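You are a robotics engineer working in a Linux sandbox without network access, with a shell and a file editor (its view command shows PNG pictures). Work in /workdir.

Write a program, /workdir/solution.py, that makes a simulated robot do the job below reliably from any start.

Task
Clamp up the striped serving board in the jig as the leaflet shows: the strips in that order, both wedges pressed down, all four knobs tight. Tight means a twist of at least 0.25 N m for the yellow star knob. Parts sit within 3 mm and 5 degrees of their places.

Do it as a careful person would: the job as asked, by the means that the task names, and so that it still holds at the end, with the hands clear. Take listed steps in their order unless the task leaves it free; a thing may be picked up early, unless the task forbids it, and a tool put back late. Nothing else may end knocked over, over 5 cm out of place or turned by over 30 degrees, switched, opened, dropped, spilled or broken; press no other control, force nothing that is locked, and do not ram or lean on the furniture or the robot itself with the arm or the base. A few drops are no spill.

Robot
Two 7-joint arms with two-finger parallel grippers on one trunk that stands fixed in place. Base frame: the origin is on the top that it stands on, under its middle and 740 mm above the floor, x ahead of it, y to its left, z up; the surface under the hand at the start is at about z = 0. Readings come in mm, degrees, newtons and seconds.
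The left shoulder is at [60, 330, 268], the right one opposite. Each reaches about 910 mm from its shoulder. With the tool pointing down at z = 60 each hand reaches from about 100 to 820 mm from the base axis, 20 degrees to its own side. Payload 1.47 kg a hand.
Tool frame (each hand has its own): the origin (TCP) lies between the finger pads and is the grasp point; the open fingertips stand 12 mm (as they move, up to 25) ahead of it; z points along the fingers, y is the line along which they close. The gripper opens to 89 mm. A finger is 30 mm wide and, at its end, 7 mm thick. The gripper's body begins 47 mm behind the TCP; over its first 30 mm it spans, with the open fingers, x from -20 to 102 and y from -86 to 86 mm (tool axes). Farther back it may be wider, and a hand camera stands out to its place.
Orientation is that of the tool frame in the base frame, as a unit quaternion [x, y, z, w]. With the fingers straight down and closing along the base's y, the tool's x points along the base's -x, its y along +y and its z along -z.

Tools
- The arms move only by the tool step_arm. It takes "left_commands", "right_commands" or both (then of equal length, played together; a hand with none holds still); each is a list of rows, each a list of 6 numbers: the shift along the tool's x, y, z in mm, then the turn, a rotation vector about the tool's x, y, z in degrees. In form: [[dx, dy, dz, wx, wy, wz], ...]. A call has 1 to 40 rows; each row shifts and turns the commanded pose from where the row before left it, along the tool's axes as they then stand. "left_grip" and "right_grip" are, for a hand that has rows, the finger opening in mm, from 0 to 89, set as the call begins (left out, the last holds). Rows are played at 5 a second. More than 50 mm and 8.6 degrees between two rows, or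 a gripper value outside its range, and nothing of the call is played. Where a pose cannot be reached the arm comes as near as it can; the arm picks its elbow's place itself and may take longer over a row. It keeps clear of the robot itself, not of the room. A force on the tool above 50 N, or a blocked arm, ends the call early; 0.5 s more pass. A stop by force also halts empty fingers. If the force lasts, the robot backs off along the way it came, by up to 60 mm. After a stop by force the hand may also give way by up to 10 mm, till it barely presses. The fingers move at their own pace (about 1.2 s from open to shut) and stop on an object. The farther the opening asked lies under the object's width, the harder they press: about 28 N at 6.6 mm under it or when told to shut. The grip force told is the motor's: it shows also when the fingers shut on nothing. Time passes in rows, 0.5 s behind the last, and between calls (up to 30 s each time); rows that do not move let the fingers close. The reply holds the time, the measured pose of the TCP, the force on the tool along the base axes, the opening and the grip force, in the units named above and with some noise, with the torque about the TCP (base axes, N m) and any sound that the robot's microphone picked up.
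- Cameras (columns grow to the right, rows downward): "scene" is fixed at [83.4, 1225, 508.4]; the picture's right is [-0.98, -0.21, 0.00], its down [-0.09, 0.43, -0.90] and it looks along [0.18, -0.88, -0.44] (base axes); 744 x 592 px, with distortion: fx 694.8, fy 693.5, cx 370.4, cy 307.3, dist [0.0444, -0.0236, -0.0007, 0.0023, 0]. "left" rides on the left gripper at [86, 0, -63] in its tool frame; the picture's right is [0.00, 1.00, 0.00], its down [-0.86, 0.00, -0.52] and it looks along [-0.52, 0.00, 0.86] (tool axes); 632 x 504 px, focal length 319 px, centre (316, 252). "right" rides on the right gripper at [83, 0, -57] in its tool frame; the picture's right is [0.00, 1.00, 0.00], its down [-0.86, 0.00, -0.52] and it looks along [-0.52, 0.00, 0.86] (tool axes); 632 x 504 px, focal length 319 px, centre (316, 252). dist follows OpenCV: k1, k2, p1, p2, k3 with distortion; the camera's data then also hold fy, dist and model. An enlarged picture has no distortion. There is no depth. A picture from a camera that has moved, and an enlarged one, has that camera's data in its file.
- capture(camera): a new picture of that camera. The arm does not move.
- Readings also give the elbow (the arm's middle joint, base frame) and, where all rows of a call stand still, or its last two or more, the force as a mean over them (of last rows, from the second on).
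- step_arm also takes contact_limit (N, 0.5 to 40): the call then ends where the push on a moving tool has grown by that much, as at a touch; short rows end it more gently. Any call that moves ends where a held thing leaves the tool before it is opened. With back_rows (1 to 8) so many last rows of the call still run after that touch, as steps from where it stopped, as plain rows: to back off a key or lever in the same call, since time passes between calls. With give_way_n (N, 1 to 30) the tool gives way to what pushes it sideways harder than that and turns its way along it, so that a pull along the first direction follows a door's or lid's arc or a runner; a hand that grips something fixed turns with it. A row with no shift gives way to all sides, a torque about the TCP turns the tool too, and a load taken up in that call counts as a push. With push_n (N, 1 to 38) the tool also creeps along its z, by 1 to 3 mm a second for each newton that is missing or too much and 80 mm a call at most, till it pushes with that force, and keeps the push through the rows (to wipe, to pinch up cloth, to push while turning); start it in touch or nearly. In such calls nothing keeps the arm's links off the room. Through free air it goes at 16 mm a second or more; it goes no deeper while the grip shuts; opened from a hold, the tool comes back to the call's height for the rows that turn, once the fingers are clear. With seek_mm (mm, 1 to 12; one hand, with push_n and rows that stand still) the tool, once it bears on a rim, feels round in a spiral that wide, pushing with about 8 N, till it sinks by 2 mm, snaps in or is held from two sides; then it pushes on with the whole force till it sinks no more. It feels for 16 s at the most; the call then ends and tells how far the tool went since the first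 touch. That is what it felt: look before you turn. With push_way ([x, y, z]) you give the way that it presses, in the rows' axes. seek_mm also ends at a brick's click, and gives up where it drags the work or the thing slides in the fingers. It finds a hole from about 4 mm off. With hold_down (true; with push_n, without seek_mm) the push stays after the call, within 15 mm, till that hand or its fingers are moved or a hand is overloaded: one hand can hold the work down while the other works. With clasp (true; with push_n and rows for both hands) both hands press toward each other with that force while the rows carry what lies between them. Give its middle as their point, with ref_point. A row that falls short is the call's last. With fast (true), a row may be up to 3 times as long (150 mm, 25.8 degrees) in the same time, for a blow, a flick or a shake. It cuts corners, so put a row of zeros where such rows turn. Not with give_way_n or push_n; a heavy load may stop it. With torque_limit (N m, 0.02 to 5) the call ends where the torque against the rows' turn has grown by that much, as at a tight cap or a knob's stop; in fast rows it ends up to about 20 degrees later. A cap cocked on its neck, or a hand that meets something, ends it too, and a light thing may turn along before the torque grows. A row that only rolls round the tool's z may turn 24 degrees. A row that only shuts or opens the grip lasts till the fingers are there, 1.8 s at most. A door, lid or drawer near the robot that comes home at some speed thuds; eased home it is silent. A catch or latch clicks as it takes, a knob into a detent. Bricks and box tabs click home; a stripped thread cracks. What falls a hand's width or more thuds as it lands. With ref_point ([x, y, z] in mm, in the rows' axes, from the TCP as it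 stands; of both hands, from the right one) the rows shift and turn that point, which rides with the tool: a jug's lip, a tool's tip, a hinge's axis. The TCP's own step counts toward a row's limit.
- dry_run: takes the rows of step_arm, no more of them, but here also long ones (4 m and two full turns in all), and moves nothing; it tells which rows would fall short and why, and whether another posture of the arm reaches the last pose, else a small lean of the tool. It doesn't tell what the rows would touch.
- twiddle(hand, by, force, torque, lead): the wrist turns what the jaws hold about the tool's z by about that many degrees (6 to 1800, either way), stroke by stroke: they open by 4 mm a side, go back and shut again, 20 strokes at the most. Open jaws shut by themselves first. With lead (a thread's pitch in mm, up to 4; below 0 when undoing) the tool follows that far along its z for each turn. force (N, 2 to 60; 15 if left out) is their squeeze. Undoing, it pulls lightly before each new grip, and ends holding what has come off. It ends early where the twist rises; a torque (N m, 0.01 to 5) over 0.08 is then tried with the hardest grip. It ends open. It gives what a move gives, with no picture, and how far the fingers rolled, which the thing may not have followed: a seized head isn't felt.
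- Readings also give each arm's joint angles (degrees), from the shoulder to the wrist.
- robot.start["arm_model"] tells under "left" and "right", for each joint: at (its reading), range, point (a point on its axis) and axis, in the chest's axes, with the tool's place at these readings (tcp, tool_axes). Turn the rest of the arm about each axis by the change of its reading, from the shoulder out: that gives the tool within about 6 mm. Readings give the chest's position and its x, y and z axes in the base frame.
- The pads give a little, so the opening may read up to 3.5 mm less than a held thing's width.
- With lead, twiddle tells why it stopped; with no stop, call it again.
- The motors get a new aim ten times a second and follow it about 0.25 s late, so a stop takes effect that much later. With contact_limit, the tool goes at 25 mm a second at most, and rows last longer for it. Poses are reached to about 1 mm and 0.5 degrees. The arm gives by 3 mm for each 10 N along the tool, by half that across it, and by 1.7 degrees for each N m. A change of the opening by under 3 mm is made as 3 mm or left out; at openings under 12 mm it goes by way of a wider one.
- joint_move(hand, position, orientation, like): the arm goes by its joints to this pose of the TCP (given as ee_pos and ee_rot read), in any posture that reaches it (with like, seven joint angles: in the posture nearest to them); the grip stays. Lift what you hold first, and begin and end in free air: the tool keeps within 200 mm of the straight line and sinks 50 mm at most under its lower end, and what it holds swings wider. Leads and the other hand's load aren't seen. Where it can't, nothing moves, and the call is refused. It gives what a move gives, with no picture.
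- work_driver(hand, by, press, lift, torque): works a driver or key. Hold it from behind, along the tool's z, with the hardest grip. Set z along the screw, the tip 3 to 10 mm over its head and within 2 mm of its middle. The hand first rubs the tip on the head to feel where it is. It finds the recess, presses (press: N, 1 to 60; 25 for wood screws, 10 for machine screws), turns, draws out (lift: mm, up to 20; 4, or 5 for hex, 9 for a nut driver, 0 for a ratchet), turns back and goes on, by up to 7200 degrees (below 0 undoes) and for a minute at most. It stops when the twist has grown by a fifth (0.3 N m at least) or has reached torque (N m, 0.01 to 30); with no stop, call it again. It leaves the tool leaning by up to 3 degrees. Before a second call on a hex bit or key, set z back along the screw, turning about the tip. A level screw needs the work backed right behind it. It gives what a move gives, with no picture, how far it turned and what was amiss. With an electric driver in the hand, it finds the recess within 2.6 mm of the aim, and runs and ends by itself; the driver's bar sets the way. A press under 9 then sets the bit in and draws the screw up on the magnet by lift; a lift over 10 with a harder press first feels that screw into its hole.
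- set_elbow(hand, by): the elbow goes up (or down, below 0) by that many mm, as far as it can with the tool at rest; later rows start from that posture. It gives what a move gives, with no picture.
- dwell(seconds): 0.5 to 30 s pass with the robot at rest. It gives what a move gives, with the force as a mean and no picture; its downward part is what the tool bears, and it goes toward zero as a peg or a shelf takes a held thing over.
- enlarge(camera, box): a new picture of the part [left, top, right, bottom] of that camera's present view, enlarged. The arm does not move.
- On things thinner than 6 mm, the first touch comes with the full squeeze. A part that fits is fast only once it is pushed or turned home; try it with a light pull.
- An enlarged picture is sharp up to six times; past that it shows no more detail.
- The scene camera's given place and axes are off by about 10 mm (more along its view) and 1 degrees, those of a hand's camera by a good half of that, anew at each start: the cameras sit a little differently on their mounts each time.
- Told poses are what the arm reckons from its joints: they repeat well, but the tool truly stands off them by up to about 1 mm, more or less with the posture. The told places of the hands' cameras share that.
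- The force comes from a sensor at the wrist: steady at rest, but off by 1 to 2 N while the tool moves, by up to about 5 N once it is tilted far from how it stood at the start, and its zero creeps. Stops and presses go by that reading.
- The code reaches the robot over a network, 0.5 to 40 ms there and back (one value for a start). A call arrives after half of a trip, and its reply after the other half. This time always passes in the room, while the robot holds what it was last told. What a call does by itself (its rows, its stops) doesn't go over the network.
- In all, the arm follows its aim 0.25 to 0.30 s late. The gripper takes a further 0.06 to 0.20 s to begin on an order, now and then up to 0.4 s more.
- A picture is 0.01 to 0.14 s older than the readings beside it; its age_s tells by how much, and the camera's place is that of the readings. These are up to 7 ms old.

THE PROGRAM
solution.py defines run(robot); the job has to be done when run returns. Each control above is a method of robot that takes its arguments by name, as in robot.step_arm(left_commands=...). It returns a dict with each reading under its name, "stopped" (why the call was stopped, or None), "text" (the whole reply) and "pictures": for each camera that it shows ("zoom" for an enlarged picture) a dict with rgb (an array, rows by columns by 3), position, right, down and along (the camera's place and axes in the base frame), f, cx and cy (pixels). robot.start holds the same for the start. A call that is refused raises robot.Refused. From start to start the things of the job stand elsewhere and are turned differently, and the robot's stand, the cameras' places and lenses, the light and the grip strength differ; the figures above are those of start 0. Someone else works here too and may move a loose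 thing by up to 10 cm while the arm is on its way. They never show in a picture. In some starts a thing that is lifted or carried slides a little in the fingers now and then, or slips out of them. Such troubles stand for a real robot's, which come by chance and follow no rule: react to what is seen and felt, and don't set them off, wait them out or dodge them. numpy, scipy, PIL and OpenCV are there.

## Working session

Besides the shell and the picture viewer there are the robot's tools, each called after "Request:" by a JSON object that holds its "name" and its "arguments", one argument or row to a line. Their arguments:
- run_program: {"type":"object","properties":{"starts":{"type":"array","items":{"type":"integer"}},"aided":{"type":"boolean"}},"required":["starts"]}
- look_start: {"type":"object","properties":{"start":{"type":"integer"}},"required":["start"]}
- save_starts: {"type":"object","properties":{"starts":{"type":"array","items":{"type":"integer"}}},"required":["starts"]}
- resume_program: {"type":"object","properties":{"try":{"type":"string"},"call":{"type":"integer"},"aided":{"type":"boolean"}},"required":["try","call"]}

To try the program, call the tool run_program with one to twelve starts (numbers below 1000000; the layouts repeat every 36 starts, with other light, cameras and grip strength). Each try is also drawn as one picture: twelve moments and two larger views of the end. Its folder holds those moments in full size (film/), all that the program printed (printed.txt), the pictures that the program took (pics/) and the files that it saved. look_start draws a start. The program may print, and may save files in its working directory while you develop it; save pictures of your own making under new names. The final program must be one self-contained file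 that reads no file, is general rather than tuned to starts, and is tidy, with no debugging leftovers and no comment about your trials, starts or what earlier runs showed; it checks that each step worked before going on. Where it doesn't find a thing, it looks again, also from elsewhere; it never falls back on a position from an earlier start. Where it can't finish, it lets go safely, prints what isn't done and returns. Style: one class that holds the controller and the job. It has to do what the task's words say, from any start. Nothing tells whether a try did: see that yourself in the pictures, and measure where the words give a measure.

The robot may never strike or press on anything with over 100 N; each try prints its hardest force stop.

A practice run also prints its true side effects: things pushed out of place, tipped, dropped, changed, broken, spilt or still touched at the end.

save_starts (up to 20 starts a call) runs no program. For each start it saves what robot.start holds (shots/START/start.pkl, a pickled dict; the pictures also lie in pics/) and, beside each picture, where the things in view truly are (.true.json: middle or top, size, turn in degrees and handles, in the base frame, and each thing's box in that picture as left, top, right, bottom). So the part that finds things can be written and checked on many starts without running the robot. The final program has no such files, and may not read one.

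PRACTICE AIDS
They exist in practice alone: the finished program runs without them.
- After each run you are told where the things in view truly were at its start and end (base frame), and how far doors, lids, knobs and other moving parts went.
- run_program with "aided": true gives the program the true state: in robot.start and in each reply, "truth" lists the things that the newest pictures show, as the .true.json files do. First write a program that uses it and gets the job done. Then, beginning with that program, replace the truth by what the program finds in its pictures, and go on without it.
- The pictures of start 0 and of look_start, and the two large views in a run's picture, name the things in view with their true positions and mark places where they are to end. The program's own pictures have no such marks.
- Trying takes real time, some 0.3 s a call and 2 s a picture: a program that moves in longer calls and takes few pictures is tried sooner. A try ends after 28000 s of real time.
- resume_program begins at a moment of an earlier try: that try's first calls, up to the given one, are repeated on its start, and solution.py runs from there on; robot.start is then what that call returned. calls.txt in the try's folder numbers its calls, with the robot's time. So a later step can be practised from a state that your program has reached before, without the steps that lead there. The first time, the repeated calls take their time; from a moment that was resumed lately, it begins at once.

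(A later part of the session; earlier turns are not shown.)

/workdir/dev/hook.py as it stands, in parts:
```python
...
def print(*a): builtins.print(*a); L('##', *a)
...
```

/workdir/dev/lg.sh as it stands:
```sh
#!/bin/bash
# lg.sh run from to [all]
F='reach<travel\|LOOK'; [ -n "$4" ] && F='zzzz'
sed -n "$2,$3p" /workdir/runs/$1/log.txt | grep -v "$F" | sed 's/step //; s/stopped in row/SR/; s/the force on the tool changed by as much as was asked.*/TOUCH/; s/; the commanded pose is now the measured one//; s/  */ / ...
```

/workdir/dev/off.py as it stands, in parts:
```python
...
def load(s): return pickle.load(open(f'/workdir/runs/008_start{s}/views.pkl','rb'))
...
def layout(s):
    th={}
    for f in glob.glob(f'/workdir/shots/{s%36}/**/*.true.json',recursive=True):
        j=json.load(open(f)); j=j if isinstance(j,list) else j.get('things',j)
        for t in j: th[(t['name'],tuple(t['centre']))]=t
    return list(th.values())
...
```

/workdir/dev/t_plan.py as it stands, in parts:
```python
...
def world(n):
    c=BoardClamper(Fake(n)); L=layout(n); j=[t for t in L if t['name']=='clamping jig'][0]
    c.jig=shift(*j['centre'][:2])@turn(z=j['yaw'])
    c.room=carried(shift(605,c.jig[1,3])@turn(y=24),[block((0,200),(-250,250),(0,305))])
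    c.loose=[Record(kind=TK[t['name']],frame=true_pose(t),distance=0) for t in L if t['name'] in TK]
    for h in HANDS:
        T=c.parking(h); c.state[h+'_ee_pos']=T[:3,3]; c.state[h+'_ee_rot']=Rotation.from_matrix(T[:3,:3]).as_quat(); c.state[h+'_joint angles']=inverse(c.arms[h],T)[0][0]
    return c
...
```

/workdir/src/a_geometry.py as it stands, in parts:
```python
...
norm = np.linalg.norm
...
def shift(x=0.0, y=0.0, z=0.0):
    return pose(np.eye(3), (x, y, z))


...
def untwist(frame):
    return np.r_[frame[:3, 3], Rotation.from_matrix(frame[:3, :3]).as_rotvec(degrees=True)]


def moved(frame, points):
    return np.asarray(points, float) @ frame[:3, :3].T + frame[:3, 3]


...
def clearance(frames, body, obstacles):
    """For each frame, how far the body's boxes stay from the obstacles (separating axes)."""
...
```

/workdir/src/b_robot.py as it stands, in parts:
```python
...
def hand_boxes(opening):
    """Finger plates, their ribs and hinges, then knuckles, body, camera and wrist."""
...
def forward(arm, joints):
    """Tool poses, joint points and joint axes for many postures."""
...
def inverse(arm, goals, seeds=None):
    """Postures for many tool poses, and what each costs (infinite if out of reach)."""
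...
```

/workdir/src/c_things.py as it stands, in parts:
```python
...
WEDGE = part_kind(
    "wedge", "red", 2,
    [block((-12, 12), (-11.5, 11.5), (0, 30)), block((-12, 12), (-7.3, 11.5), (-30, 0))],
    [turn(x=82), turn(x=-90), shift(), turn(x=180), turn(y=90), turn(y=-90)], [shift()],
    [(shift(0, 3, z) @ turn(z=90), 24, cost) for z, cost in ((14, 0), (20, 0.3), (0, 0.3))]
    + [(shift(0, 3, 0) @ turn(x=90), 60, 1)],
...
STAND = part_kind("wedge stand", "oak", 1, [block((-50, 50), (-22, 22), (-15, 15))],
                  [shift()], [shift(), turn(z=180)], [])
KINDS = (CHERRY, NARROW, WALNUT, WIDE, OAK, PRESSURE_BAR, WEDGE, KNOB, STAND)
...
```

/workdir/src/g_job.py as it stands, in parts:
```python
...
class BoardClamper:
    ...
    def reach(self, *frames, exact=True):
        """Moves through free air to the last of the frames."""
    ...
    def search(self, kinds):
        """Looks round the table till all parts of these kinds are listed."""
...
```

```bash
cd /workdir; head -1 runs/020_start0/printed.txt; cat > dev/t_self.py <<'E'
exec(open('/workdir/dev/t_plan.py').read().split("if __name__")[0])
import re
c=world(0); D=pickle.load(open(sys.argv[1],'rb'))
def seg(p,a,b):
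    t=np.clip((p-a)@(b-a)/((b-a)@(b-a)),0,1); return norm(p-a-t[...,None]*(b-a),axis=-1)
for d in D:
    m=re.search(r'\(row (\d+): ([^;]*); short by ([\d.]+) mm and ([\d.]+)',d['text'])
    if not m: print('free',d['G'][:3,3]); continue
    k=int(m[1]); way=(d['G']-d['T'])[:3,3]; L=norm(way); s=L*k/d['n']-float(m[3]); T=shift(*way*s/L)@d['T']
    a=c.arms[d['hand']]; q=inverse(a,T,d['q'])[0]; P=forward(a,q)[1][0]
    O=forward(c.arms['left'],d['other'])[1][0]
    hb=hand_boxes(50)
    cl=[clearance(T,[b],c.stand)[0] for b in hb]
    toolpts=moved(T,[(0,0,z) for z in np.linspace(-250,0,26)]); cam=moved(T,[(86,0,-63)])
    col=(np.array([60,330,0.]),O[0]); ua=(O[0],O[2])
    print(T[:3,3].round(0),'yaw%4.0f'%np.degrees(np.arctan2(T[1,0],T[0,0])),m[2][18:].ljust(18),m[3],m[4],'| box %d %.0f'%(np.argmin(cl),min(cl)),'| axis-col %.0f axis-ua %.0f cam-col %.0f wrist-ua %.0f j6-ua %.0f'%(seg(toolpts,*col).min(),seg(toolpts,*ua).min(),seg(cam,*col).min(),seg(P[5],*ua),seg(P[6],*ua)))
E
python3 dev/t_self.py runs/020_start0/dry.pkl
```

```text
[-78.7   5.8  -6.8  69.5   0.6 104.7  -0.3]
[177. 214. 109.] yaw   0  the other arm     9.0 0.0 | box 7 44 | axis-col 165 axis-ua 165 cam-col 234 wrist-ua 222 j6-ua 165
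[187. 203. 200.] yaw   0  the other arm     4.0 0.0 | box 7 55 | axis-col 180 axis-ua 180 cam-col 249 wrist-ua 243 j6-ua 185
[180. 210. 311.] yaw   0  the other arm     4.0 0.0 | box 6 57 | axis-col 175 axis-ua 172 cam-col 261 wrist-ua 243 j6-ua 181
[66. 12. 72.] yaw   0  the robot's body  8.0 0.0 | box 8 0 | axis-col 318 axis-ua 318 cam-col 331 wrist-ua 397 j6-ua 321
[ 29.   5. 200.] yaw   0  the robot's body  4.0 0.0 | box 8 4 | axis-col 326 axis-ua 326 cam-col 329 wrist-ua 417 j6-ua 333
free [-40. 160.  40.]
free [-40. 160. 200.]
[ 144. -208.   90.] yaw   0 end (1 is at the shoulder) 15.0 0.0 | box 6 29 | axis-col 545 axis-ua 545 cam-col 564 wrist-ua 626 j6-ua 547
[ 134. -222.  200.] yaw   0  the robot's body  9.0 0.0 | box 6 15 | axis-col 558 axis-ua 558 cam-col 575 wrist-ua 630 j6-ua 563
[166. 224. 103.] yaw  90  the other arm     4.0 0.0 | box 7 33 | axis-col 151 axis-ua 151 cam-col 108 wrist-ua 209 j6-ua 151
[205. 184. 200.] yaw  90  the other arm     10.0 0.0 | box 0 60 | axis-col 206 axis-ua 206 cam-col 157 wrist-ua 265 j6-ua 210
[195. 195. 300.] yaw  90  the other arm     6.0 0.0 | box 0 60 | axis-col 194 axis-ua 193 cam-col 172 wrist-ua 260 j6-ua 202
[83. 15. 80.] yaw  90  the robot's body  8.0 0.0 | box 4 -14 | axis-col 316 axis-ua 316 cam-col 230 wrist-ua 395 j6-ua 318
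[ 55.  10. 200.] yaw  90  the robot's body  4.0 0.0 | box 6 3 | axis-col 320 axis-ua 320 cam-col 234 wrist-ua 412 j6-ua 327
free [-40. 160.  40.]
free [-40. 160. 200.]
[ 144. -209.   89.] yaw  90 end (1 is at the shoulder) 14.0 0.0 | box 10 31 | axis-col 546 axis-ua 546 cam-col 461 wrist-ua 629 j6-ua 549
[ 131. -228.  200.] yaw  90  the robot's body  3.0 0.0 | box 8 18 | axis-col 562 axis-ua 562 cam-col 477 wrist-ua 634 j6-ua 567
[171. 219. 106.] yaw 180  the other arm     11.0 0.0 | box 7 38 | axis-col 157 axis-ua 158 cam-col 114 wrist-ua 216 j6-ua 158
[188. 202. 200.] yaw 180  the other arm     4.0 0.0 | box 7 55 | axis-col 181 axis-ua 181 cam-col 134 wrist-ua 243 j6-ua 185
[182. 208. 310.] yaw 180  the other arm     6.0 0.0 | box 6 59 | axis-col 177 axis-ua 174 cam-col 165 wrist-ua 245 j6-ua 183
[107.  19.  92.] yaw 180  the robot's body  6.0 0.0 | box 9 -10 | axis-col 314 axis-ua 315 cam-col 313 wrist-ua 393 j6-ua 316
[ 80.  14. 200.] yaw 180  the robot's body  4.0 0.0 | box 9 -2 | axis-col 316 axis-ua 316 cam-col 323 wrist-ua 408 j6-ua 323
free [-40. 160.  40.]
free [-40. 160. 200.]
[ 144. -209.   90.] yaw 180 end (1 is at the shoulder) 14.0 0.0 | box 6 28 | axis-col 546 axis-ua 546 cam-col 539 wrist-ua 629 j6-ua 550
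[ 136. -221.  200.] yaw 180  the robot's body  11.0 0.0 | box 6 17 | axis-col 556 axis-ua 556 cam-col 551 wrist-ua 628 j6-ua 562
[164. 226. 102.] yaw -90  the other arm     11.0 0.0 | box 7 31 | axis-col 147 axis-ua 147 cam-col 217 wrist-ua 203 j6-ua 148
[181. 209. 200.] yaw -90  the other arm     4.0 0.0 | box 7 47 | axis-col 171 axis-ua 171 cam-col 239 wrist-ua 233 j6-ua 175
[175. 215. 315.] yaw -90  the other arm     6.0 0.0 | box 6 52 | axis-col 169 axis-ua 165 cam-col 256 wrist-ua 236 j6-ua 174
[83. 15. 80.] yaw -90  the robot's body  8.0 0.0 | box 5 -14 | axis-col 316 axis-ua 316 cam-col 402 wrist-ua 395 j6-ua 318
[ 55.  10. 200.] yaw -90  the robot's body  4.0 0.0 | box 6 3 | axis-col 320 axis-ua 320 cam-col 406 wrist-ua 412 j6-ua 327
[ -8. 151.  54.] yaw -90  the robot's body  4.0 0.0 | box 9 17 | axis-col 191 axis-ua 191 cam-col 273 wrist-ua 268 j6-ua 202
free [-40. 160. 200.]
[ 155. -192.   96.] yaw -90 end (1 is at the shoulder) 10.0 0.0 | box 9 27 | axis-col 531 axis-ua 531 cam-col 616 wrist-ua 593 j6-ua 521
[ 147. -205.  200.] yaw -90  the robot's body  6.0 0.0 | box 9 18 | axis-col 542 axis-ua 542 cam-col 627 wrist-ua 613 j6-ua 547
[253. 309. 154.] yaw   0  the other arm     7.0 0.0 | box 0 60 | axis-col 194 axis-ua 193 cam-col 280 wrist-ua 199 j6-ua 194
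[257. 308. 199.] yaw   0  the other arm     3.0 0.0 | box 0 60 | axis-col 198 axis-ua 197 cam-col 284 wrist-ua 204 j6-ua 197
[254. 309. 256.] yaw   0  the other arm     8.0 0.0 | box 0 60 | axis-col 195 axis-ua 194 cam-col 285 wrist-ua 203 j6-ua 194
[254. 308. 155.] yaw  90  the other arm     8.0 0.0 | box 0 60 | axis-col 195 axis-ua 195 cam-col 204 wrist-ua 201 j6-ua 195
[268. 307. 200.] yaw  90  the other arm     7.0 0.0 | box 0 60 | axis-col 209 axis-ua 209 cam-col 217 wrist-ua 213 j6-ua 209
[274. 306. 242.] yaw  90  the other arm     8.0 0.0 | box 0 60 | axis-col 216 axis-ua 215 cam-col 226 wrist-ua 220 j6-ua 215
[307. 303. 186.] yaw-180  the other arm     5.0 0.0 | box 0 60 | axis-col 248 axis-ua 248 cam-col 163 wrist-ua 245 j6-ua 248
[307. 303. 200.] yaw-180  the other arm     5.0 0.0 | box 0 60 | axis-col 249 axis-ua 248 cam-col 164 wrist-ua 246 j6-ua 249
[309. 302. 215.] yaw-180  the other arm     9.0 0.0 | box 0 60 | axis-col 251 axis-ua 251 cam-col 166 wrist-ua 248 j6-ua 251
[244. 309. 149.] yaw -90  the other arm     5.0 0.0 | box 0 60 | axis-col 185 axis-ua 185 cam-col 213 wrist-ua 189 j6-ua 185
[268. 307. 200.] yaw -90  the other arm     7.0 0.0 | box 0 60 | axis-col 209 axis-ua 208 cam-col 234 wrist-ua 211 j6-ua 208
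[274. 306. 241.] yaw -90  the other arm     8.0 0.0 | box 0 60 | axis-col 215 axis-ua 215 cam-col 243 wrist-ua 218 j6-ua 215
```

```bash
cd /workdir; ls runs/020_start0/pics; python3 -c "
import cv2,glob
im=cv2.imread(sorted(glob.glob('runs/020_start0/pics/*scene.png'))[-1]); cv2.imwrite('/tmp/a.jpg',im)"
```

```text
000_left.json
000_left.png
000_right.json
000_right.png
000_scene.json
000_scene.png
006_scene.json
006_scene.png
```

View /tmp/a.jpg

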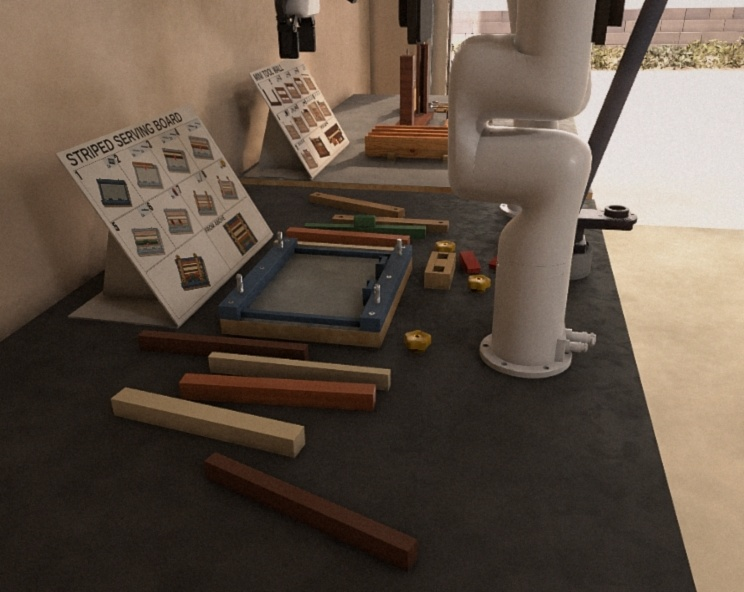

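```bash
cd /workdir; grep -n '====\|##' runs/019_start7/log.txt | sed -n '14,60p' | cut -c1-110; W=200 dev/lg.sh 019_start7 660 735 | sed 's/ F \[[^]]*\]//; s/<run_down//; s/<start_knob//' | cut -c1-190
```

```text
623:==== Pressing a wedge (-50,) call 443
630:==== Pressing a wedge (50,) call 448
638:==== Laying an oak bar (-96,) call 454
697:==== Laying an oak bar (96,) call 496
744:==== Starting a knob ((-96, -108),) call 529
777:==== Running a knob down ((-96, -108), 1400) call 551
798:==== Starting a knob ((-96, 108),) call 571
841:==== Running a knob down ((-96, 108),) call 603
877:==== Running a knob down ((-96, -108),) call 638
897:==== Starting a knob ((96, -108),) call 655
939:==== Running a knob down ((96, -108), 1400) call 687
960:==== Starting a knob ((96, 108),) call 707
1031:==== Running a knob down ((96, 108),) call 759
1067:==== Running a knob down ((96, -108),) call 794
1093:## Running a knob down: there is no way there.
1128:## Running a knob down: there is no way there.
1158:## Running a knob down: there is no way there.
1193:==== Pressing a wedge again (-50,) call 898
1197:## Pressing a wedge again: the arm met something.
1210:==== Pressing a wedge again (50,) call 912
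1219:==== Tightening a knob ((-96, -108),) call 919
1243:==== Tightening a knob ((-96, 108),) call 936
1256:==== Tightening a knob ((96, -108),) call 946
1276:==== Tightening a knob ((96, 108),) call 963
470 795/782 r reach<rise<pick<fetch 3 p [406.6,-260.5,82.9] T0.02 o 28.1 q [ 13 -7 -1 152 0 34 -3] 
471 797/785 r join swing<travel<hover<fetch 0 p [518.3,-101.2,129.9] T0.01 o 28.1 q [ 27 14 0 115 0 49 65] 
472 799/787 r join swing<travel<hover<fetch 0 p [530.4,92.8,150.8] T0.01 o 28.1 q [ 42 35 0 79 0 64 134] 
 track_jig (True,array([ 1.6,-1. ,0. ]))
 fit see_load oak bar 0.66 0.93 [-0. -0.1 -0.2 -0. -0.1 0. ]
 track_load [ -44.8 -0. 18.6 -180. -0. -0.7]
474 800/789 r reach<insert<lay_oak_bar 2 p [528.4,92.3,120.8] T0.01 o 28.1 q [ 42 37 0 81 0 61 134] 
475 801/790 r feel<insert<lay_oak_bar 3 {'contact': 5} p [528.3,91.8,113.4] T0.01 o 28.1 q [ 42 37 0 83 0 59 134] 
476 803/793 r feel<insert<lay_oak_bar 20 {'contact': 5} p [528.1,93.3,106.8] T0.02 o 28.1 q [ 42 38 0 82 0 59 134] SR 7 (right hand): TOUCH
 feel 29.8
477 804/795 r reach<rise<insert<lay_oak_bar 2 p [528.4,92.3,111.4] T0.02 o 28.1 q [ 42 38 0 82 0 59 134] 
478 805/796 r reach<insert<lay_oak_bar 2 p [526.6,93.9,112.3] T0.02 o 28.1 q [ 42 37 0 82 0 59 134] 
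479 807/798 r feel<insert<lay_oak_bar 19 {'contact': 5} p [526.9,94.2,106.9] T0.02 o 28.1 q [ 42 38 0 83 0 58 134] SR 6 (right hand): TOUCH
 feel 30.0
480 808/800 r reach<rise<insert<lay_oak_bar 2 p [526.6,93.8,111.4] T0.01 o 28.1 q [ 42 37 0 82 0 59 134] 
481 809/801 r reach<insert<lay_oak_bar 2 p [526.9,91.2,112.1] T0.00 o 28.1 q [ 42 37 0 83 0 59 134] 
482 811/804 r feel<insert<lay_oak_bar 19 {'contact': 5} p [527.3,92.0,106.9] T0.00 o 28.1 q [ 42 37 0 83 0 58 134] SR 6 (right hand): TOUCH
 feel 29.9
483 812/806 r reach<rise<insert<lay_oak_bar 2 p [526.9,91.8,111.2] T0.01 o 28.1 q [ 42 37 0 83 0 59 134] 
484 813/807 r reach<insert<lay_oak_bar 2 p [529.7,90.7,112.1] T0.01 o 28.1 q [ 42 38 0 82 0 60 134] 
485 814/810 r feel<insert<lay_oak_bar 19 {'contact': 5} p [530.7,91.2,106.7] T0.01 o 28.1 q [ 42 38 0 82 0 59 134] SR 6 (right hand): TOUCH
 feel 29.7
486 815/811 r reach<rise<insert<lay_oak_bar 2 p [529.6,90.0,111.1] T0.01 o 28.1 q [ 42 38 0 82 0 60 134] 
487 816/812 r reach<insert<lay_oak_bar 2 p [531.8,93.3,112.1] T0.01 o 28.1 q [ 42 38 0 81 0 60 133] 
488 821/820 r feel<insert<lay_oak_bar 19 {'contact': 5} p [531.4,93.6,80.9] T-0.01 o 28.1 q [ 42 40 0 83 0 56 133] SR 19 (right hand): TOUCH
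 feel 3.9
489 822/821 r grip<release<lay_oak_bar 1 {'right_grip': 40.0} p [531.4,93.6,80.8] T0.01 o 40.1 q [ 42 40 0 83 0 56 133] 
490 823/822 r reach<rise<lay_oak_bar 3 p [531.6,93.6,142.0] T0.01 o 40.3 q [ 42 36 -1 79 0 63 133] 
491 825/824 r join swing<travel<use<look_at 0 p [567.7,-344.8,321.8] T0.00 o 40.1 q [ 0 5 -2 94 0 79 66] 
492 827/826 r join swing<travel<use<look_at 0 p [294.5,-564.9,419.5] T0.01 o 40.1 q [-43 -25 -1 109 0 95 0] 
493 830/827 l grip<look_at<sits<lay_oak_bar 1 {'left_grip': 89.0} p [295.2,564.8,419.8] T0.00 o 88.8 q [-43 -25 -1 109 0 95 0] 
494 831/828 l join swing<travel<look_at<sits 0 p [474.0,414.0,336.9] T0.02 o 88.8 q [ -6 -14 0 115 -10 75 37] 
495 834/829 l join swing<travel<look_at<sits 0 p [496.2,117.4,247.3] T0.00 o 88.8 q [ 30 -4 2 122 -21 54 74] 
 track_jig (True,array([-0.9,0.9,-0. ]))
 fit sits oak bar 0.81 0.82 [-0.7 2.3 0.1 0. 0. 0. ]
==== Laying an oak bar (96,) call 496
 plan ('oak bar',array([ 325.7,-178. ,8.9]),'left',0.5,False,array([ 45. ,0. ,18.8,180. ,0. ,0. ]))
497 837/833 l join swing<travel<use<look_at 0 p [473.3,417.2,338.7] T0.02 o 88.8 q [ -7 -14 1 115 -11 75 37] 
498 838/834 l join swing<travel<use<look_at 0 p [294.7,566.4,420.8] T0.00 o 88.8 q [-43 -25 -1 109 0 95 0] 
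500 842/836 r grip<look_at<inspect<fetch 1 {'right_grip': 89.0} p [295.1,-564.9,419.4] T0.00 o 88.3 q [-43 -25 -1 109 0 95 0] 
501 844/838 r join swing<travel<look_at<inspect 0 p [396.2,-354.1,298.4] T-0.01 o 88.3 q [ 1 -24 1 129 -9 79 60] 
502 846/839 r join swing<travel<look_at<inspect 0 p [303.5,-142.7,182.6] T0.03 o 88.3 q [ 49 -23 1 148 -20 64 120] 
 inspect knob(118,110,11) knob(225,295,11) knob(186,452,11) knob(438,343,11) wedg(209,75,15) oak (325,-178,9)
 plan ('oak bar',array([ 325.5,-178. ,8.9]),'right',0.5,False,array([ 45. ,0. ,18.8,180. ,0. ,0. ]))
504 848/842 r grip<pick<fetch<lay_oak_bar 1 {'right_grip': 45.0} p [303.3,-143.3,182.7] T0.03 o 45.1 q [ 48 -24 1 148 -20 64 120] 
505 851/844 r join swing<travel<pick<fetch 0 p [370.4,-175.4,82.7] T0.00 o 45.1 q [ 27 -8 0 153 0 34 22] 
 fit pick oak bar 0.82 0.85 [ 0.1 -0.3 0. 0. 0. -0.1]
507 852/846 r reach<pick<fetch<lay_oak_bar 2 p [370.4,-175.3,67.8] T0.01 o 45.1 q [ 27 -5 0 153 0 32 23] 
508 854/847 r feel<pick<fetch<lay_oak_bar 5 {'contact': 6} p [370.4,-175.5,52.8] T0.02 o 45.1 q [ 27 -2 0 154 0 28 22] 
509 857/849 r feel<pick<fetch<lay_oak_bar 14 {'contact': 6} p [370.6,-175.3,27.9] T0.01 o 45.1 q [ 27 2 0 154 0 22 22] 
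 feel 0.1
510 859/850 r grip<pick<fetch<lay_oak_bar 1 {'right_grip': 20.0} p [370.6,-175.3,27.8] T0.01 o 28.1 q [ 27 2 0 154 0 22 22] 
 fit see_load oak bar 0.72 0.98 [ 0.1 -0.4 -1.7 0. -0.3 -0.1]
512 860/852 r reach<rise<pick<fetch 3 p [370.8,-175.2,83.1] T0.01 o 28.1 q [ 26 -8 0 153 0 34 22] 
513 863/854 r join swing<travel<hover<fetch 0 p [405.6,3.4,126.1] T0.00 o 28.1 q [ 42 9 1 123 0 46 -1] 
514 864/856 r join swing<travel<hover<fetch 0 p [340.6,188.8,151.2] T0.02 o 28.1 q [ 60 26 1 94 -1 59 -25] 
 track_jig (True,array([ 0.5,-0.3,-0.2]))
 fit see_load oak bar 0.70 0.96 [-0.1 0.1 -0.9 -0. -0.4 -0. ]
 track_load [-45.3 -0.1 19.6 180. 0. -0.2]
516 866/858 r reach<insert<lay_oak_bar 2 p [340.6,190.3,121.3] T0.01 o 28.1 q [ 59 29 2 95 -1 55 -25] 
517 867/859 r feel<insert<lay_oak_bar 3 {'contact': 5} p [341.1,189.8,113.8] T0.02 o 28.1 q [ 59 30 2 95 -1 55 -25] 
518 869/862 r feel<insert<lay_oak_bar 20 {'contact': 5} p [340.8,190.4,106.8] T0.05 o 28.1 q [ 59 30 2 95 -1 54 -25] SR 6 (right hand): TOUCH
 feel 29.3
519 870/864 r reach<rise<insert<lay_oak_bar 2 p [340.9,190.5,111.5] T0.00 o 28.1 q [ 59 30 2 95 -1 54 -25] 
520 871/865 r reach<insert<lay_oak_bar 2 p [338.5,189.1,112.1] T0.00 o 28.1 q [ 59 29 2 96 -1 54 -25] 
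521 875/875 r feel<insert<lay_oak_bar 19 {'contact': 5} p [338.8,190.0,81.2] T0.05 o 28.1 q [ 59 32 2 97 -2 50 -24] SR 19 (right hand): TOUCH
 feel 3.7
522 876/878 r grip<release<lay_oak_bar 1 {'right_grip': 40.0} p [338.8,190.1,81.1] T0.01 o 40.1 q [ 59 32 2 97 -2 50 -24] 
523 877/879 r reach<rise<lay_oak_bar 3 p [339.1,190.1,141.6] T0.01 o 40.3 q [ 59 27 3 93 -1 58 -24] 
```

```bash
cd /workdir; W=300 dev/lg.sh 019_start7 744 1093 | grep -v 'grip<\|fit \|track_load\|^ plan\|^ inspect\|^ feel\|pick<\|<pick' | sed 's/ F \[[^]]*\]//; s/<run_down//; s/<start_knob//; s/ [0-9]*\/[0-9]* / /; s/ o [0-9.]*//; s/swing<travel<//; s/{[^}]*}//' | cut -c1-135 | sed -n '1,75p;150,215p'
```

```text
==== Starting a knob ((-96,-108),) call 529
530 l join look_at<inspect 0 p [415.5,329.8,121.9] T0.00 q [ 0 -15 0 153 -3 37 34] 
533 l join look_at<inspect 0 p [450.5,366.5,91.5] T-0.01 q [ 0 0 -7 140 6 41 -131] 
544 l join hover<fetch 0 p [535.6,244.7,178.6] T-0.01 q [ 7 5 2 118 0 55 -99] 
 track_jig (True,array([0.2,0.7,0.1]))
546 l join swing<travel 0 p [536.2,243.3,148.8] T-0.01 q [ 14 7 -3 121 0 50 151] 
548 l feel 10  p [536.8,243.9,108.0] T0.00 q [ 13 12 -3 123 1 45 151] SR 8 (left hand): TOUCH
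549 l roll 12  p [536.9,244.5,107.2] T-0.01 q [ -15 13 26 123 -8 44 -130] 
550 l start_knob 8  p [536.9,244.5,107.2] T-0.01 q [ -15 13 26 123 -8 44 -130] SR 1 (left hand): TOUCH
==== Running a knob down ((-96,-108),1400) call 551
552 l roll<round_knob 13 p [537.7,246.2,104.9] T0.00 q [ 16 12 -6 123 2 44 150] 
553 l reach<round_knob 2 p [534.3,244.6,112.6] T-0.01 q [ 17 11 -6 123 1 45 150] 
555 l roll 12  p [534.9,243.3,111.4] T-0.02 q [ -11 12 22 123 -6 45 -131] 
557 l roll<round_knob 13 p [534.3,244.6,109.4] T-0.01 q [ 18 11 -8 123 2 45 151] 
558 l reach<round_knob 2 p [535.4,245.2,111.2] T-0.01 q [ 18 11 -8 123 2 45 150] 
560 l roll 12  p [535.4,243.4,110.2] T0.03 q [ -10 12 21 123 -6 45 -131] 
562 l roll<round_knob 13 p [535.6,245.0,108.9] T0.00 q [ 19 11 -9 123 2 44 150] 
563 l reach<round_knob 2 p [535.2,245.1,109.8] T0.00 q [ 19 11 -9 123 2 44 150] 
565 l roll 12  p [535.5,243.6,109.0] T0.03 q [ -10 12 20 123 -6 45 -131] 
567 l roll<round_knob 13 p [535.4,245.3,107.3] T0.00 q [ 19 12 -9 123 3 44 150] 
568 l reach<round_knob 2 p [535.1,245.3,108.9] T-0.01 q [ 19 11 -9 123 2 44 150] 
570 l roll 11  p [536.1,242.6,108.0] T0.03 q [ -5 12 16 123 -4 44 -93] 
==== Starting a knob ((-96,108),) call 571
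573 l join use<fetch 0 p [294.7,565.4,420.0] T0.00 q [-42 -25 -2 109 -1 95 1] 
575 l join look_at<inspect 0 p [404.9,372.6,300.3] T-0.01 q [ -6 -20 -2 124 3 82 -51] 
576 l join look_at<inspect 0 p [338.6,165.5,183.6] T-0.04 q [ 28 -15 -2 139 7 68 -104] 
577 l join look_at<inspect 0 p [157.5,87.3,81.3] T-0.04 q [ 63 -11 -2 154 11 54 -157] 
579 l join look_at<inspect 0 p [117.0,114.9,125.5] T0.01 q [ 75 -35 1 164 -1 60 -12] 
596 r join hover<fetch 0 p [527.8,28.6,177.3] T0.01 q [ 38 25 0 91 0 63 -140] 
 track_jig (True,array([ 0.2,-0.9,-0.3]))
598 r join swing<travel 0 p [526.5,28.8,149.8] T0.02 q [ 35 26 2 94 -1 59 -157] 
600 r feel 10  p [527.4,28.6,107.6] T0.02 q [ 35 30 3 96 -2 53 -156] SR 9 (right hand): TOUCH
601 r roll 12  p [527.3,28.5,106.5] T0.06 q [ 70 37 -40 95 27 57 112] 
602 r start_knob 8  p [527.3,28.5,106.5] T0.01 q [ 70 37 -40 95 27 57 112] SR 6 (right hand): TOUCH
==== Running a knob down ((-96,108),) call 603
604 r roll<round_knob 13 p [527.2,29.1,106.3] T0.02 q [ 28 30 10 96 -6 53 -154] 
605 r reach<round_knob 2 p [526.6,29.6,112.7] T0.00 q [ 28 30 10 95 -6 55 -153] 
607 r roll 12  p [527.2,28.1,111.6] T0.05 q [ 65 34 -34 95 22 57 116] 
609 r roll<round_knob 13 p [526.9,29.3,110.7] T0.00 q [ 22 31 17 96 -11 54 -151] 
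610 r reach<round_knob 2 p [527.0,28.6,110.8] T0.00 q [ 22 30 17 96 -10 54 -151] 
612 r roll 12  p [527.2,27.2,109.4] T0.06 q [ 61 32 -28 96 18 55 118] 
614 r roll<round_knob 13 p [526.3,28.0,107.5] T0.02 q [ 17 32 24 96 -15 54 -149] 
615 r reach<round_knob 2 p [527.2,28.7,110.1] T0.02 q [ 17 32 24 96 -15 54 -148] 
617 r roll 12  p [527.5,28.8,109.1] T0.05 q [ 56 32 -23 95 14 55 120] 
619 r roll<round_knob 13 p [527.0,28.7,108.1] T0.01 q [ 13 33 29 96 -18 55 -147] 
620 r reach<round_knob 2 p [527.4,28.7,109.2] T0.00 q [ 13 33 28 96 -18 55 -146] 
622 r roll 12  p [527.4,28.6,107.9] T0.05 q [ 54 31 -19 96 12 54 122] 
624 r roll<round_knob 13 p [526.6,29.3,107.0] T0.01 q [ 11 34 31 95 -20 56 -145] 
625 r reach<round_knob 2 p [527.3,27.9,107.9] T0.01 q [ 11 33 31 96 -20 56 -145] 
627 r roll 12  p [527.4,28.3,106.8] T0.05 q [ 52 31 -17 96 11 54 122] 
629 r roll<round_knob 13 p [527.1,28.4,104.9] T0.01 q [ 9 34 34 96 -22 55 -144] 
630 r reach<round_knob 2 p [527.1,28.3,107.2] T0.01 q [ 9 34 33 95 -22 56 -144] 
632 r roll 12  p [527.3,28.3,106.0] T0.06 q [ 50 30 -16 96 10 53 123] 
634 r roll<round_knob 13 p [527.4,28.0,104.2] T0.01 q [ 7 35 36 95 -25 56 -143] 
635 r reach<round_knob 2 p [526.7,28.4,105.5] T0.00 q [ 7 35 37 95 -24 56 -143] 
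637 r roll 12  p [527.8,28.6,105.0] T-0.07 q [35 30 1 96 -1 53 40] SR 9 (right hand): the torque grew by the amount asked 
==== Running a knob down ((-96,-108),) call 638
640 r join use<round_knob 0 p [540.5,-363.6,321.8] T0.00 q [ -1 0 -2 101 0 78 19] 
641 r join use<round_knob 0 p [295.9,-564.4,419.8] T0.01 q [-43 -25 -1 109 0 95 0] 
643 l join hover<round_knob 0 p [469.7,457.9,308.9] T0.00 q [-16 -9 0 114 0 75 75] 
644 l join hover<round_knob 0 p [535.5,245.5,178.3] T0.00 q [ 9 5 0 118 0 55 151] 
 track_jig (True,array([ 0.6,0.7,-0.2]))
646 l reach<round_knob 3 p [535.7,244.6,136.3] T-0.01 q [ 9 9 0 122 0 49 151] 
647 l feel<round_knob 15  p [535.5,245.0,108.7] T0.00 q [ 9 11 0 123 0 44 151] 
649 l roll 12  p [535.5,243.3,108.0] T0.06 q [ -18 13 30 123 -9 44 -129] 
651 l roll<round_knob 12 p [535.3,245.3,107.0] T0.00 q [ 13 11 -3 123 0 44 151] 
652 l reach<round_knob 2 p [535.7,244.9,107.8] T-0.01 q [ 13 11 -3 123 0 44 151] 
654 l roll 12  p [537.2,243.0,107.4] T-0.09 q [ -5 12 16 123 -4 44 -41] SR 9 (left hand): the torque grew by the amount asked 
==== Starting a knob ((96,-108),) call 655
657 l join use<fetch 0 p [293.9,565.2,419.7] T0.00 q [-42 -25 -1 109 0 95 0] 
659 l join look_at<inspect 0 p [367.9,401.1,239.7] T-0.04 q [-17 -22 5 135 0 76 84] 
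660 l join look_at<inspect 0 p [265.0,272.0,81.1] T-0.05 q [ 6 -19 13 161 0 57 168] 
662 l join look_at<inspect 0 p [221.0,294.4,125.5] T-0.03 q [ 10 -53 0 173 1 69 9] 
680 r join hover<fetch 0 p [343.5,251.7,178.4] T-0.01 q [ 64 38 0 70 0 70 138] 
 track_jig (True,array([0.3,0.5,0.1]))
812 l reach<round_knob 3 p [344.3,252.4,136.5] T0.00 q [ 17 -27 -2 159 -1 48 -130] 
813 l feel<round_knob 16  p [345.0,251.1,107.0] T-0.01 q [ 17 -22 -2 161 -1 41 -130] 
815 l roll 12  p [345.2,254.3,106.6] T0.04 q [ 95 -88 -71 153 -72 97 -176] left hand out of reach,approached as far as the arm can: row
## Running a knob down: there is no way there.
```

```bash
cd /workdir; W=300 dev/lg.sh 019_start7 925 1093 | grep -v 'grip<\|fit \|track_load\|^ plan\|^ inspect\|^ feel\|pick<\|<pick\|reach<round' | sed 's/ F \[[^]]*\]//; s/<run_down//; s/<start_knob//; s/ [0-9]*\/[0-9]* / /; s/ o [0-9.]*//; s/swing<travel<//; s/{[^}]*}//' | cut -c1-125 | awk 'NR<12 || NR>48'
```

```text
680 r join hover<fetch 0 p [343.5,251.7,178.4] T-0.01 q [ 64 38 0 70 0 70 138] 
 track_jig (True,array([0.3,0.5,0.1]))
682 r join swing<travel 0 p [342.9,251.0,149.9] T0.01 q [ 60 39 4 74 -3 66 -147] 
684 r feel 10  p [342.0,251.9,106.8] T-0.04 q [ 60 41 5 77 -4 61 -147] SR 9 (right hand): TOUCH
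685 r roll 12  p [341.8,252.1,105.6] T0.03 q [ 89 48 -38 75 30 66 122] 
686 r start_knob 8  p [341.8,252.1,105.6] T-0.03 q [ 89 48 -38 76 30 66 122] SR 6 (right hand): TOUCH
==== Running a knob down ((96,-108),1400) call 687
688 r roll<round_knob 13 p [342.3,251.7,106.0] T0.00 q [ 54 42 14 77 -11 61 -143] 
691 r roll 12  p [342.0,252.4,111.6] T0.04 q [ 85 45 -31 76 24 64 126] 
693 r roll<round_knob 13 p [343.4,251.7,109.9] T0.00 q [ 48 43 22 77 -17 62 -140] 
696 r roll 12  p [342.0,251.9,110.6] T0.02 q [ 81 44 -25 76 19 63 128] 
788 l roll 12  p [333.7,35.2,105.5] T0.01 q [ 26 -1 21 141 1 40 -136] 
790 l roll<round_knob 13 p [335.0,35.6,105.4] T-0.01 q [ 21 -1 25 140 1 40 152] 
793 l roll 12  p [334.4,34.6,105.7] T-0.09 q [ 24 -1 22 141 0 40 -45] SR 9 (left hand): the torque grew by the amount asked 
==== Running a knob down ((96,-108),) call 794
796 l join use<round_knob 0 p [453.4,316.9,294.3] T0.00 q [ -9 -17 10 123 1 73 -23] 
797 l join use<round_knob 0 p [295.5,565.0,419.7] T0.00 q [-43 -25 -1 109 0 95 0] 
799 r join hover<round_knob 0 p [508.4,-397.7,377.8] T0.01 q [ -9 -4 1 96 0 87 -49] 
800 r join hover<round_knob 0 p [557.1,-67.2,295.6] T0.01 q [ 27 16 1 84 -1 78 -99] 
801 r join hover<round_knob 0 p [342.1,250.8,178.2] T0.01 q [ 62 38 3 71 -2 70 -148] 
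 track_jig (False,array([-0.,-0.,0.]))
803 r join use<look_at 0 p [557.5,-69.7,296.0] T0.01 q [ 26 16 1 84 -1 79 -99] 
804 r join use<look_at 0 p [507.3,-399.8,378.0] T0.02 q [ 0 -4 -7 96 -1 87 -49] 
805 r join use<look_at 0 p [294.2,-565.2,420.2] T0.02 q [-43 -25 -1 109 0 95 0] 
807 l join look_at<refind_jig 0 p [431.4,388.3,331.6] T0.02 q [ -5 -26 0 127 -7 71 21] 
808 l join look_at<refind_jig 0 p [395.9,137.5,246.5] T0.03 q [ 31 -28 3 146 -13 46 42] 
 track_jig (True,array([-1. ,0.4,-0.2]))
810 l join hover<round_knob 0 p [344.2,251.1,178.8] T0.00 q [ 17 -32 -1 154 -1 57 -130] 
813 l feel<round_knob 16  p [345.0,251.1,107.0] T-0.01 q [ 17 -22 -2 161 -1 41 -130] 
815 l roll 12  p [345.2,254.3,106.6] T0.04 q [ 95 -88 -71 153 -72 97 -176] left hand out of reach,approached as far as the ar
## Running a knob down: there is no way there.
```

```bash
cd /workdir; grep -n '##' runs/019_start8/log.txt | cut -c1-100; W=300 dev/lg.sh 019_start8 395 560 | grep -v 'grip<\|join swing\|reach<\|^ feel' | sed 's/ F \[[^]]*\]//; s/ [0-9]*\/[0-9]* / /; s/ q \[[^]]*\]//; s/{[^}]*}//' | cut -c1-175
```

```text
418:## Laying the pressure bar: the pressure bar isn't in its place.
559:## Setting a wedge: no wedge can be taken.
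563:## Setting a wedge: no wedge can be taken.
567:## Setting a wedge: no wedge can be taken.
571:## Setting a wedge: no wedge can be taken.
575:## Setting a wedge: no wedge can be taken.
579:## Not done: setting a wedge; pressing a wedge; pressing a wedge; laying an oak bar; laying an o
 track_jig (True,array([-0.3,0. ,0. ]))
 fit see_load pressure bar 0.22 0.95 [-1. 0.2 -0.5 -0. 0.3 -0. ]
 track_load [ -0.2 -0. 41.8 -180. 0. 0.1]
283 r feel<insert<lay_pressure_bar 3  p [375.3,169.7,97.7] T-0.01 o 14.0 
284 r feel<insert<lay_pressure_bar 11  p [375.3,170.0,81.1] T-0.02 o 14.0 SR 11 (right hand): TOUCH
286 r feel<lay_pressure_bar 6  p [381.8,169.9,83.1] T-0.11 o 14.0 
 track_jig (True,array([-0.2,-0.3,-0.1]))
 fit sits pressure bar 0.64 0.69 [ 2.7 0.4 -0.1 -0. 0. 0.2]
## Laying the pressure bar: the pressure bar isn't in its place.
295 l recover 2 p [347.0,139.8,249.3] T0.03 o 88.8 
 plan ('pressure bar',array([381.1,166.6,39.9]),'left',0.0,False,array([ 0.,0.,42.,180.,0.,0.]))
 fit pick pressure bar 0.82 0.97 [ 2.1 -0.2 -0.1 0. 0. -0. ]
302 l feel<pick<fetch<lay_pressure_bar 4  p [380.8,164.8,106.9] T0.01 o 30.8 
303 l feel<pick<fetch<lay_pressure_bar 14  p [380.7,164.4,82.3] T0.01 o 30.8 
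 fit see_load pressure bar 0.31 0.99 [-3.9 0.2 -1.7 -0. -0.2 0.1]
 track_jig (True,array([ 0.3,-0. ,0.1]))
 fit see_load pressure bar 0.31 0.99 [-0.8 0.2 -0.2 0. 0. -0.1]
 track_load [ -0.1 -0. 42.4 -180. -0. -0.1]
312 l feel<insert<lay_pressure_bar 3  p [374.9,169.4,98.9] T0.01 o 14.0 
313 l feel<insert<lay_pressure_bar 12  p [375.5,169.8,90.0] T0.01 o 14.0 SR 8 (left hand): TOUCH
316 l feel<insert<lay_pressure_bar 10  p [374.9,166.3,87.3] T-0.01 o 14.0 SR 7 (left hand): TOUCH
319 l feel<insert<lay_pressure_bar 8  p [376.0,172.2,85.1] T0.01 o 14.0 SR 6 (left hand): TOUCH
322 l feel<insert<lay_pressure_bar 8  p [374.6,163.4,87.0] T0.06 o 14.0 SR 5 (left hand): TOUCH
325 l feel<insert<lay_pressure_bar 8  p [375.7,174.2,81.7] T-0.06 o 14.0 SR 8 (left hand): TOUCH
327 l feel<lay_pressure_bar 7  p [382.0,173.8,83.1] T0.03 o 14.0 SR 7 (left hand): TOUCH
 track_jig (True,array([ 0.1,-0.2,0. ]))
 fit sits pressure bar 0.72 0.76 [-0.5 -0.3 -0.1 -0. 0. 0.1]
==== Setting a wedge (-50,) call 332
 plan ('wedge',array([233.4,128.9,7.2]),'right',6.1,False,array([ -0. ,16.5,37.3,110.4,110.4,-29.6]))
 inspect knob(152,208,11) knob(193,279,11) knob(269,448,11) wedg(209,24,15) oak (346,-213,9) wedg(226,-48,11) knob(152,-123,11) oak (396,-359,9) wedg(233,130,7)
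 plan ('wedge',array([232.6,129.8,7.1]),'right',7.7,array([240. ,165.1,7.2]),array([ 0. ,21.3,18.9,80.2,80.2,-61.5]))
 fit pick wedge 0.90 0.93 [ 0.1 -0.3 0.7 0. 0.1 0. ]
350 r feel<pick<fetch<set_wedge 4  p [249.2,126.3,55.5] T-0.01 o 41.2 
351 r feel<pick<fetch<set_wedge 14  p [248.1,126.1,30.5] T-0.01 o 41.2 
 fit see_load wedge 0.77 0.99 [-0.1 -0.8 -1.2 0.4 -0. 0. ]
 fit see_load wedge 0.76 0.97 [-0. -0.9 0.4 0.8 -0. 0. ]
 track_load [ 10.7 -0. 26.1 -79.6 -79.6 62. ]
359 r feel<put_down<fetch<set_wedge 7  p [240.2,151.6,47.6] T-0.01 o 24.0 
360 r feel<put_down<fetch<set_wedge 12  p [240.4,151.9,31.1] T0.00 o 24.0 SR 10 (right hand): TOUCH
 plan ('wedge',array([240. ,165.1,7.2]),'left',4.9,False,array([ 0. ,19.2,36.2,100.8,100.8,-41.8]))
 inspect knob(152,208,11) knob(192,279,11) knob(269,448,11) wedg(209,24,15) oak (346,-213,9) wedg(226,-48,11) knob(152,-123,11) oak (396,-359,9) wedg(240,167,7)
 plan ('wedge',array([240.1,167.4,7.3]),'left',4.6,False,array([ 0. ,19.2,36.2,100.8,100.8,-41.8]))
 fit pick wedge 0.92 0.95 [-0.1 -0.1 0. -0. -0.1 -0. ]
376 l feel<pick<fetch<set_wedge 4  p [240.3,134.4,55.8] T0.00 o 40.4 
377 l feel<pick<fetch<set_wedge 14  p [240.5,134.5,32.1] T-0.03 o 40.4 
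 fit see_load wedge 0.73 1.00 [-0.2 -2.2 -0.2 -1.2 0. 0. ]
 track_jig (True,array([-0.1,0.5,-0. ]))
 fit see_load wedge 0.65 0.90 [ 0.2 -4.1 -1.2 1.9 0. -0. ]
 track_load [ 9.2 0.2 43.3 -99.5 -99.5 43.3]
385 l feel<insert<set_wedge 3  p [387.7,219.2,132.4] T-0.01 o 24.0 
386 l feel<insert<set_wedge 21  p [387.9,219.1,116.1] T0.00 o 24.0 SR 11 (left hand): TOUCH
389 l feel<insert<set_wedge 15  p [385.4,218.8,97.5] T0.01 o 24.0 SR 15 (left hand): TOUCH
 track_jig (True,array([-0.5,0.1,-0.1]))
 fit sits wedge 0.92 0.94 [-0. -0.3 -0. -0. -0. 0.7]
==== Setting a wedge (50,) call 395
## Setting a wedge: no wedge can be taken.
396 l recover 2 p [330.2,190.6,266.0] T0.02 o 88.4 
```

```bash
cd /workdir; W=300 dev/lg.sh 019_start3 160 264 | grep -v 'grip<\|join swing\|reach<\|^ feel' | sed 's/ F \[[^]]*\]//; s/ [0-9]*\/[0-9]* / /; s/ q \[[^]]*\]//; s/{[^}]*}//' | cut -c1-175
```

```text
120 EXC the part slipped out of the fingers
## Laying strip 3: the part slipped out of the fingers.
122 l recover 2 p [452.1,448.3,149.9] T0.00 o 18.0 
 plan ('walnut strip',array([342.2,350.6,12.7]),'left',1.7,False,array([ 0.,0.,19.,180.,0.,0.]))
 inspect cher(344,451,13) narr(273,389,13) wide(446,524,13) wedg(180,212,7) knob(56,154,11) knob(159,310,11) oak (317,-318,9) wedg(210,25,15) oak (432,-217,9) pres(356,-159,12
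 plan ('walnut strip',array([342.6,350.5,12.7]),'left',1.8,False,array([ 80.,0.,19.,180.,0.,0.]))
 fit pick walnut strip 0.92 0.98 [-0.5 -1.3 -0. 0. 0.1 -0.1]
132 l feel<pick<fetch<lay_strip 4  p [422.1,351.7,56.7] T0.00 o 34.8 
133 l feel<pick<fetch<lay_strip 14  p [422.2,352.4,31.7] T0.00 o 34.8 
 fit see_load walnut strip 0.44 0.82 [ 0.6 -0.2 -0.9 0.1 -0.9 -0.2]
 track_jig (True,array([ 0.4,-0.9,0.1]))
 fit see_load walnut strip 0.46 0.90 [-0.2 -0. 1. 0. 0.8 0.1]
 track_load [ -80.3 0. 18.6 -180. 0.1 -0.7]
142 l feel<insert<lay_strip 3  p [414.4,69.7,75.8] T0.00 o 18.0 
143 l feel<insert<lay_strip 12  p [413.9,69.1,59.7] T0.01 o 18.0 SR 12 (left hand): TOUCH
148 l feel<lay_strip 7  p [388.6,149.3,85.4] T0.01 o 0.0 
149 l feel<lay_strip 16  p [388.8,148.9,57.3] T0.00 o 0.0 
150 l feel<lay_strip 14  p [410.5,149.2,55.8] T0.00 o 0.0 SR 14 (left hand): TOUCH
 track_jig (True,array([-0.7,0.5,0. ]))
 fit sits walnut strip 0.93 0.97 [ 0.7 -0.2 0.1 -0. 0. 0. ]
==== Laying strip 4 (3,) call 155
 plan ('wide maple strip',array([446.2,523.7,12.6]),'left',0.8,False,array([ 0. ,0. ,18.8,180. ,0. ,0. ]))
 inspect cher(344,451,13) narr(273,389,13) wedg(180,212,7) knob(56,154,11) knob(159,310,11) oak (317,-318,9) wedg(210,25,15) oak (432,-217,9) pres(356,-159,12) wedg(113,-161,7
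 plan ('wide maple strip',array([445.2,525.5,12.7]),'left',0.8,False,array([ 0. ,0. ,18.8,180. ,0. ,0. ]))
 fit pick wide maple strip 0.82 1.00 [ 0.6 -0.6 0. 0. -0.1 -0.1]
163 l feel<pick<fetch<lay_strip 5  p [445.6,524.1,56.5] T0.00 o 44.4 
164 l feel<pick<fetch<lay_strip 14  p [446.1,525.4,31.6] T0.00 o 44.4 
 fit see_load wide maple strip 0.00 1.00 [ 0.1 -0.5 0.5 0. 0. 0. ]
 track_jig (True,array([-0.1,-0.4,-0.1]))
 fit see_load wide maple strip 0.01 0.67 [-0. 0.1 -3.1 -0. 0.1 0.1]
 track_load [ -0.2 -0. 19. -180. 0. 0.3]
173 l feel<insert<lay_strip 3  p [391.6,150.6,75.0] T0.00 o 28.1 
174 l feel<insert<lay_strip 11  p [392.5,150.1,63.4] T-0.05 o 28.1 SR 9 (left hand): TOUCH
177 l feel<insert<lay_strip 8  p [391.7,147.7,63.5] T-0.01 o 28.1 SR 6 (left hand): TOUCH
182 l feel<insert<lay_strip 8  p [391.8,150.8,67.0] T0.00 o 28.1 SR 3 (left hand): TOUCH
187 l feel<insert<lay_strip 10  p [391.1,145.5,71.5] T0.00 o 28.1 SR 3 (left hand): TOUCH
190 l feel<insert<lay_strip 12  p [391.9,155.7,68.1] T0.06 o 28.1 SR 7 (left hand): TOUCH
## Laying strip 4: the wide maple strip doesn't go in.
```

```bash
cd /workdir
python3 - <<'E'
exec(open('/workdir/dev/t_plan.py').read().split("if __name__")[0])
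st=pickle.load(open('runs/019_start8/state_395.pkl','rb'))
print([(t['name'],t['centre'],t['yaw'],t.get('tilt')) for t in layout(8) if 'wedge' in t['name']])
for p in st['loose']:
    if KINDS[p['kind']] in (WEDGE,STAND): print(KINDS[p['kind']].name,p['frame'].round(2),p['distance'])
print(untwist(st['jig']))
E
grep -n 'inspect\|survey' runs/019_start8/log.txt | grep -v 'join\|step\|LOOK' | cut -c1-330 | sed -n '1p;9,10p'
```

```text
[('wedge', [233.0, 130.0, 7.0], 78.0, 82), ('wedge', [228.0, -46.0, 7.0], -45.0, 82)]
wedge stand [[  0.    -1.    -0.   209.38]
 [  1.     0.     0.    24.27]
 [ -0.    -0.     1.    15.  ]
 [  0.     0.     0.     1.  ]] 317.84149685933414
wedge [[  0.66   0.     0.75 226.29]
 [ -0.75   0.     0.66 -48.2 ]
 [ -0.    -1.     0.    11.47]
 [  0.     0.     0.     1.  ]] 304.8216391599749
[438.26 165.65   0.    -0.    -0.   -93.9 ]
48:   survey ('waln(439,456,13) waln(366,586,12) cher(368,646,12) narr(401,379,12) wide(371,526,12) knob(152,207,11) knob(193,278,11) knob(268,450,11) cher(435,-109,12) wedg(209,24,15) oak (345,-213,9) narr(370,-60,13) pres(354,-159,12) wedg(229,-46,11) wedg(244,127,7) knob(151,-124,11) oak (397,-359,9)', [], array([767.4, 150. 
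380:   inspect knob(152,206,11) knob(192,278,11) knob(269,448,11) wedg(209,24,15) oak (346,-213,9) wedg(226,-48,11) wedg(244,127,7) knob(152,-123,11) oak (396,-359,9) pres(354,-160,11)
482:   inspect knob(152,208,11) knob(193,279,11) knob(269,448,11) wedg(209,24,15) oak (346,-213,9) wedg(226,-48,11) knob(152,-123,11) oak (396,-359,9) wedg(233,130,7)
```

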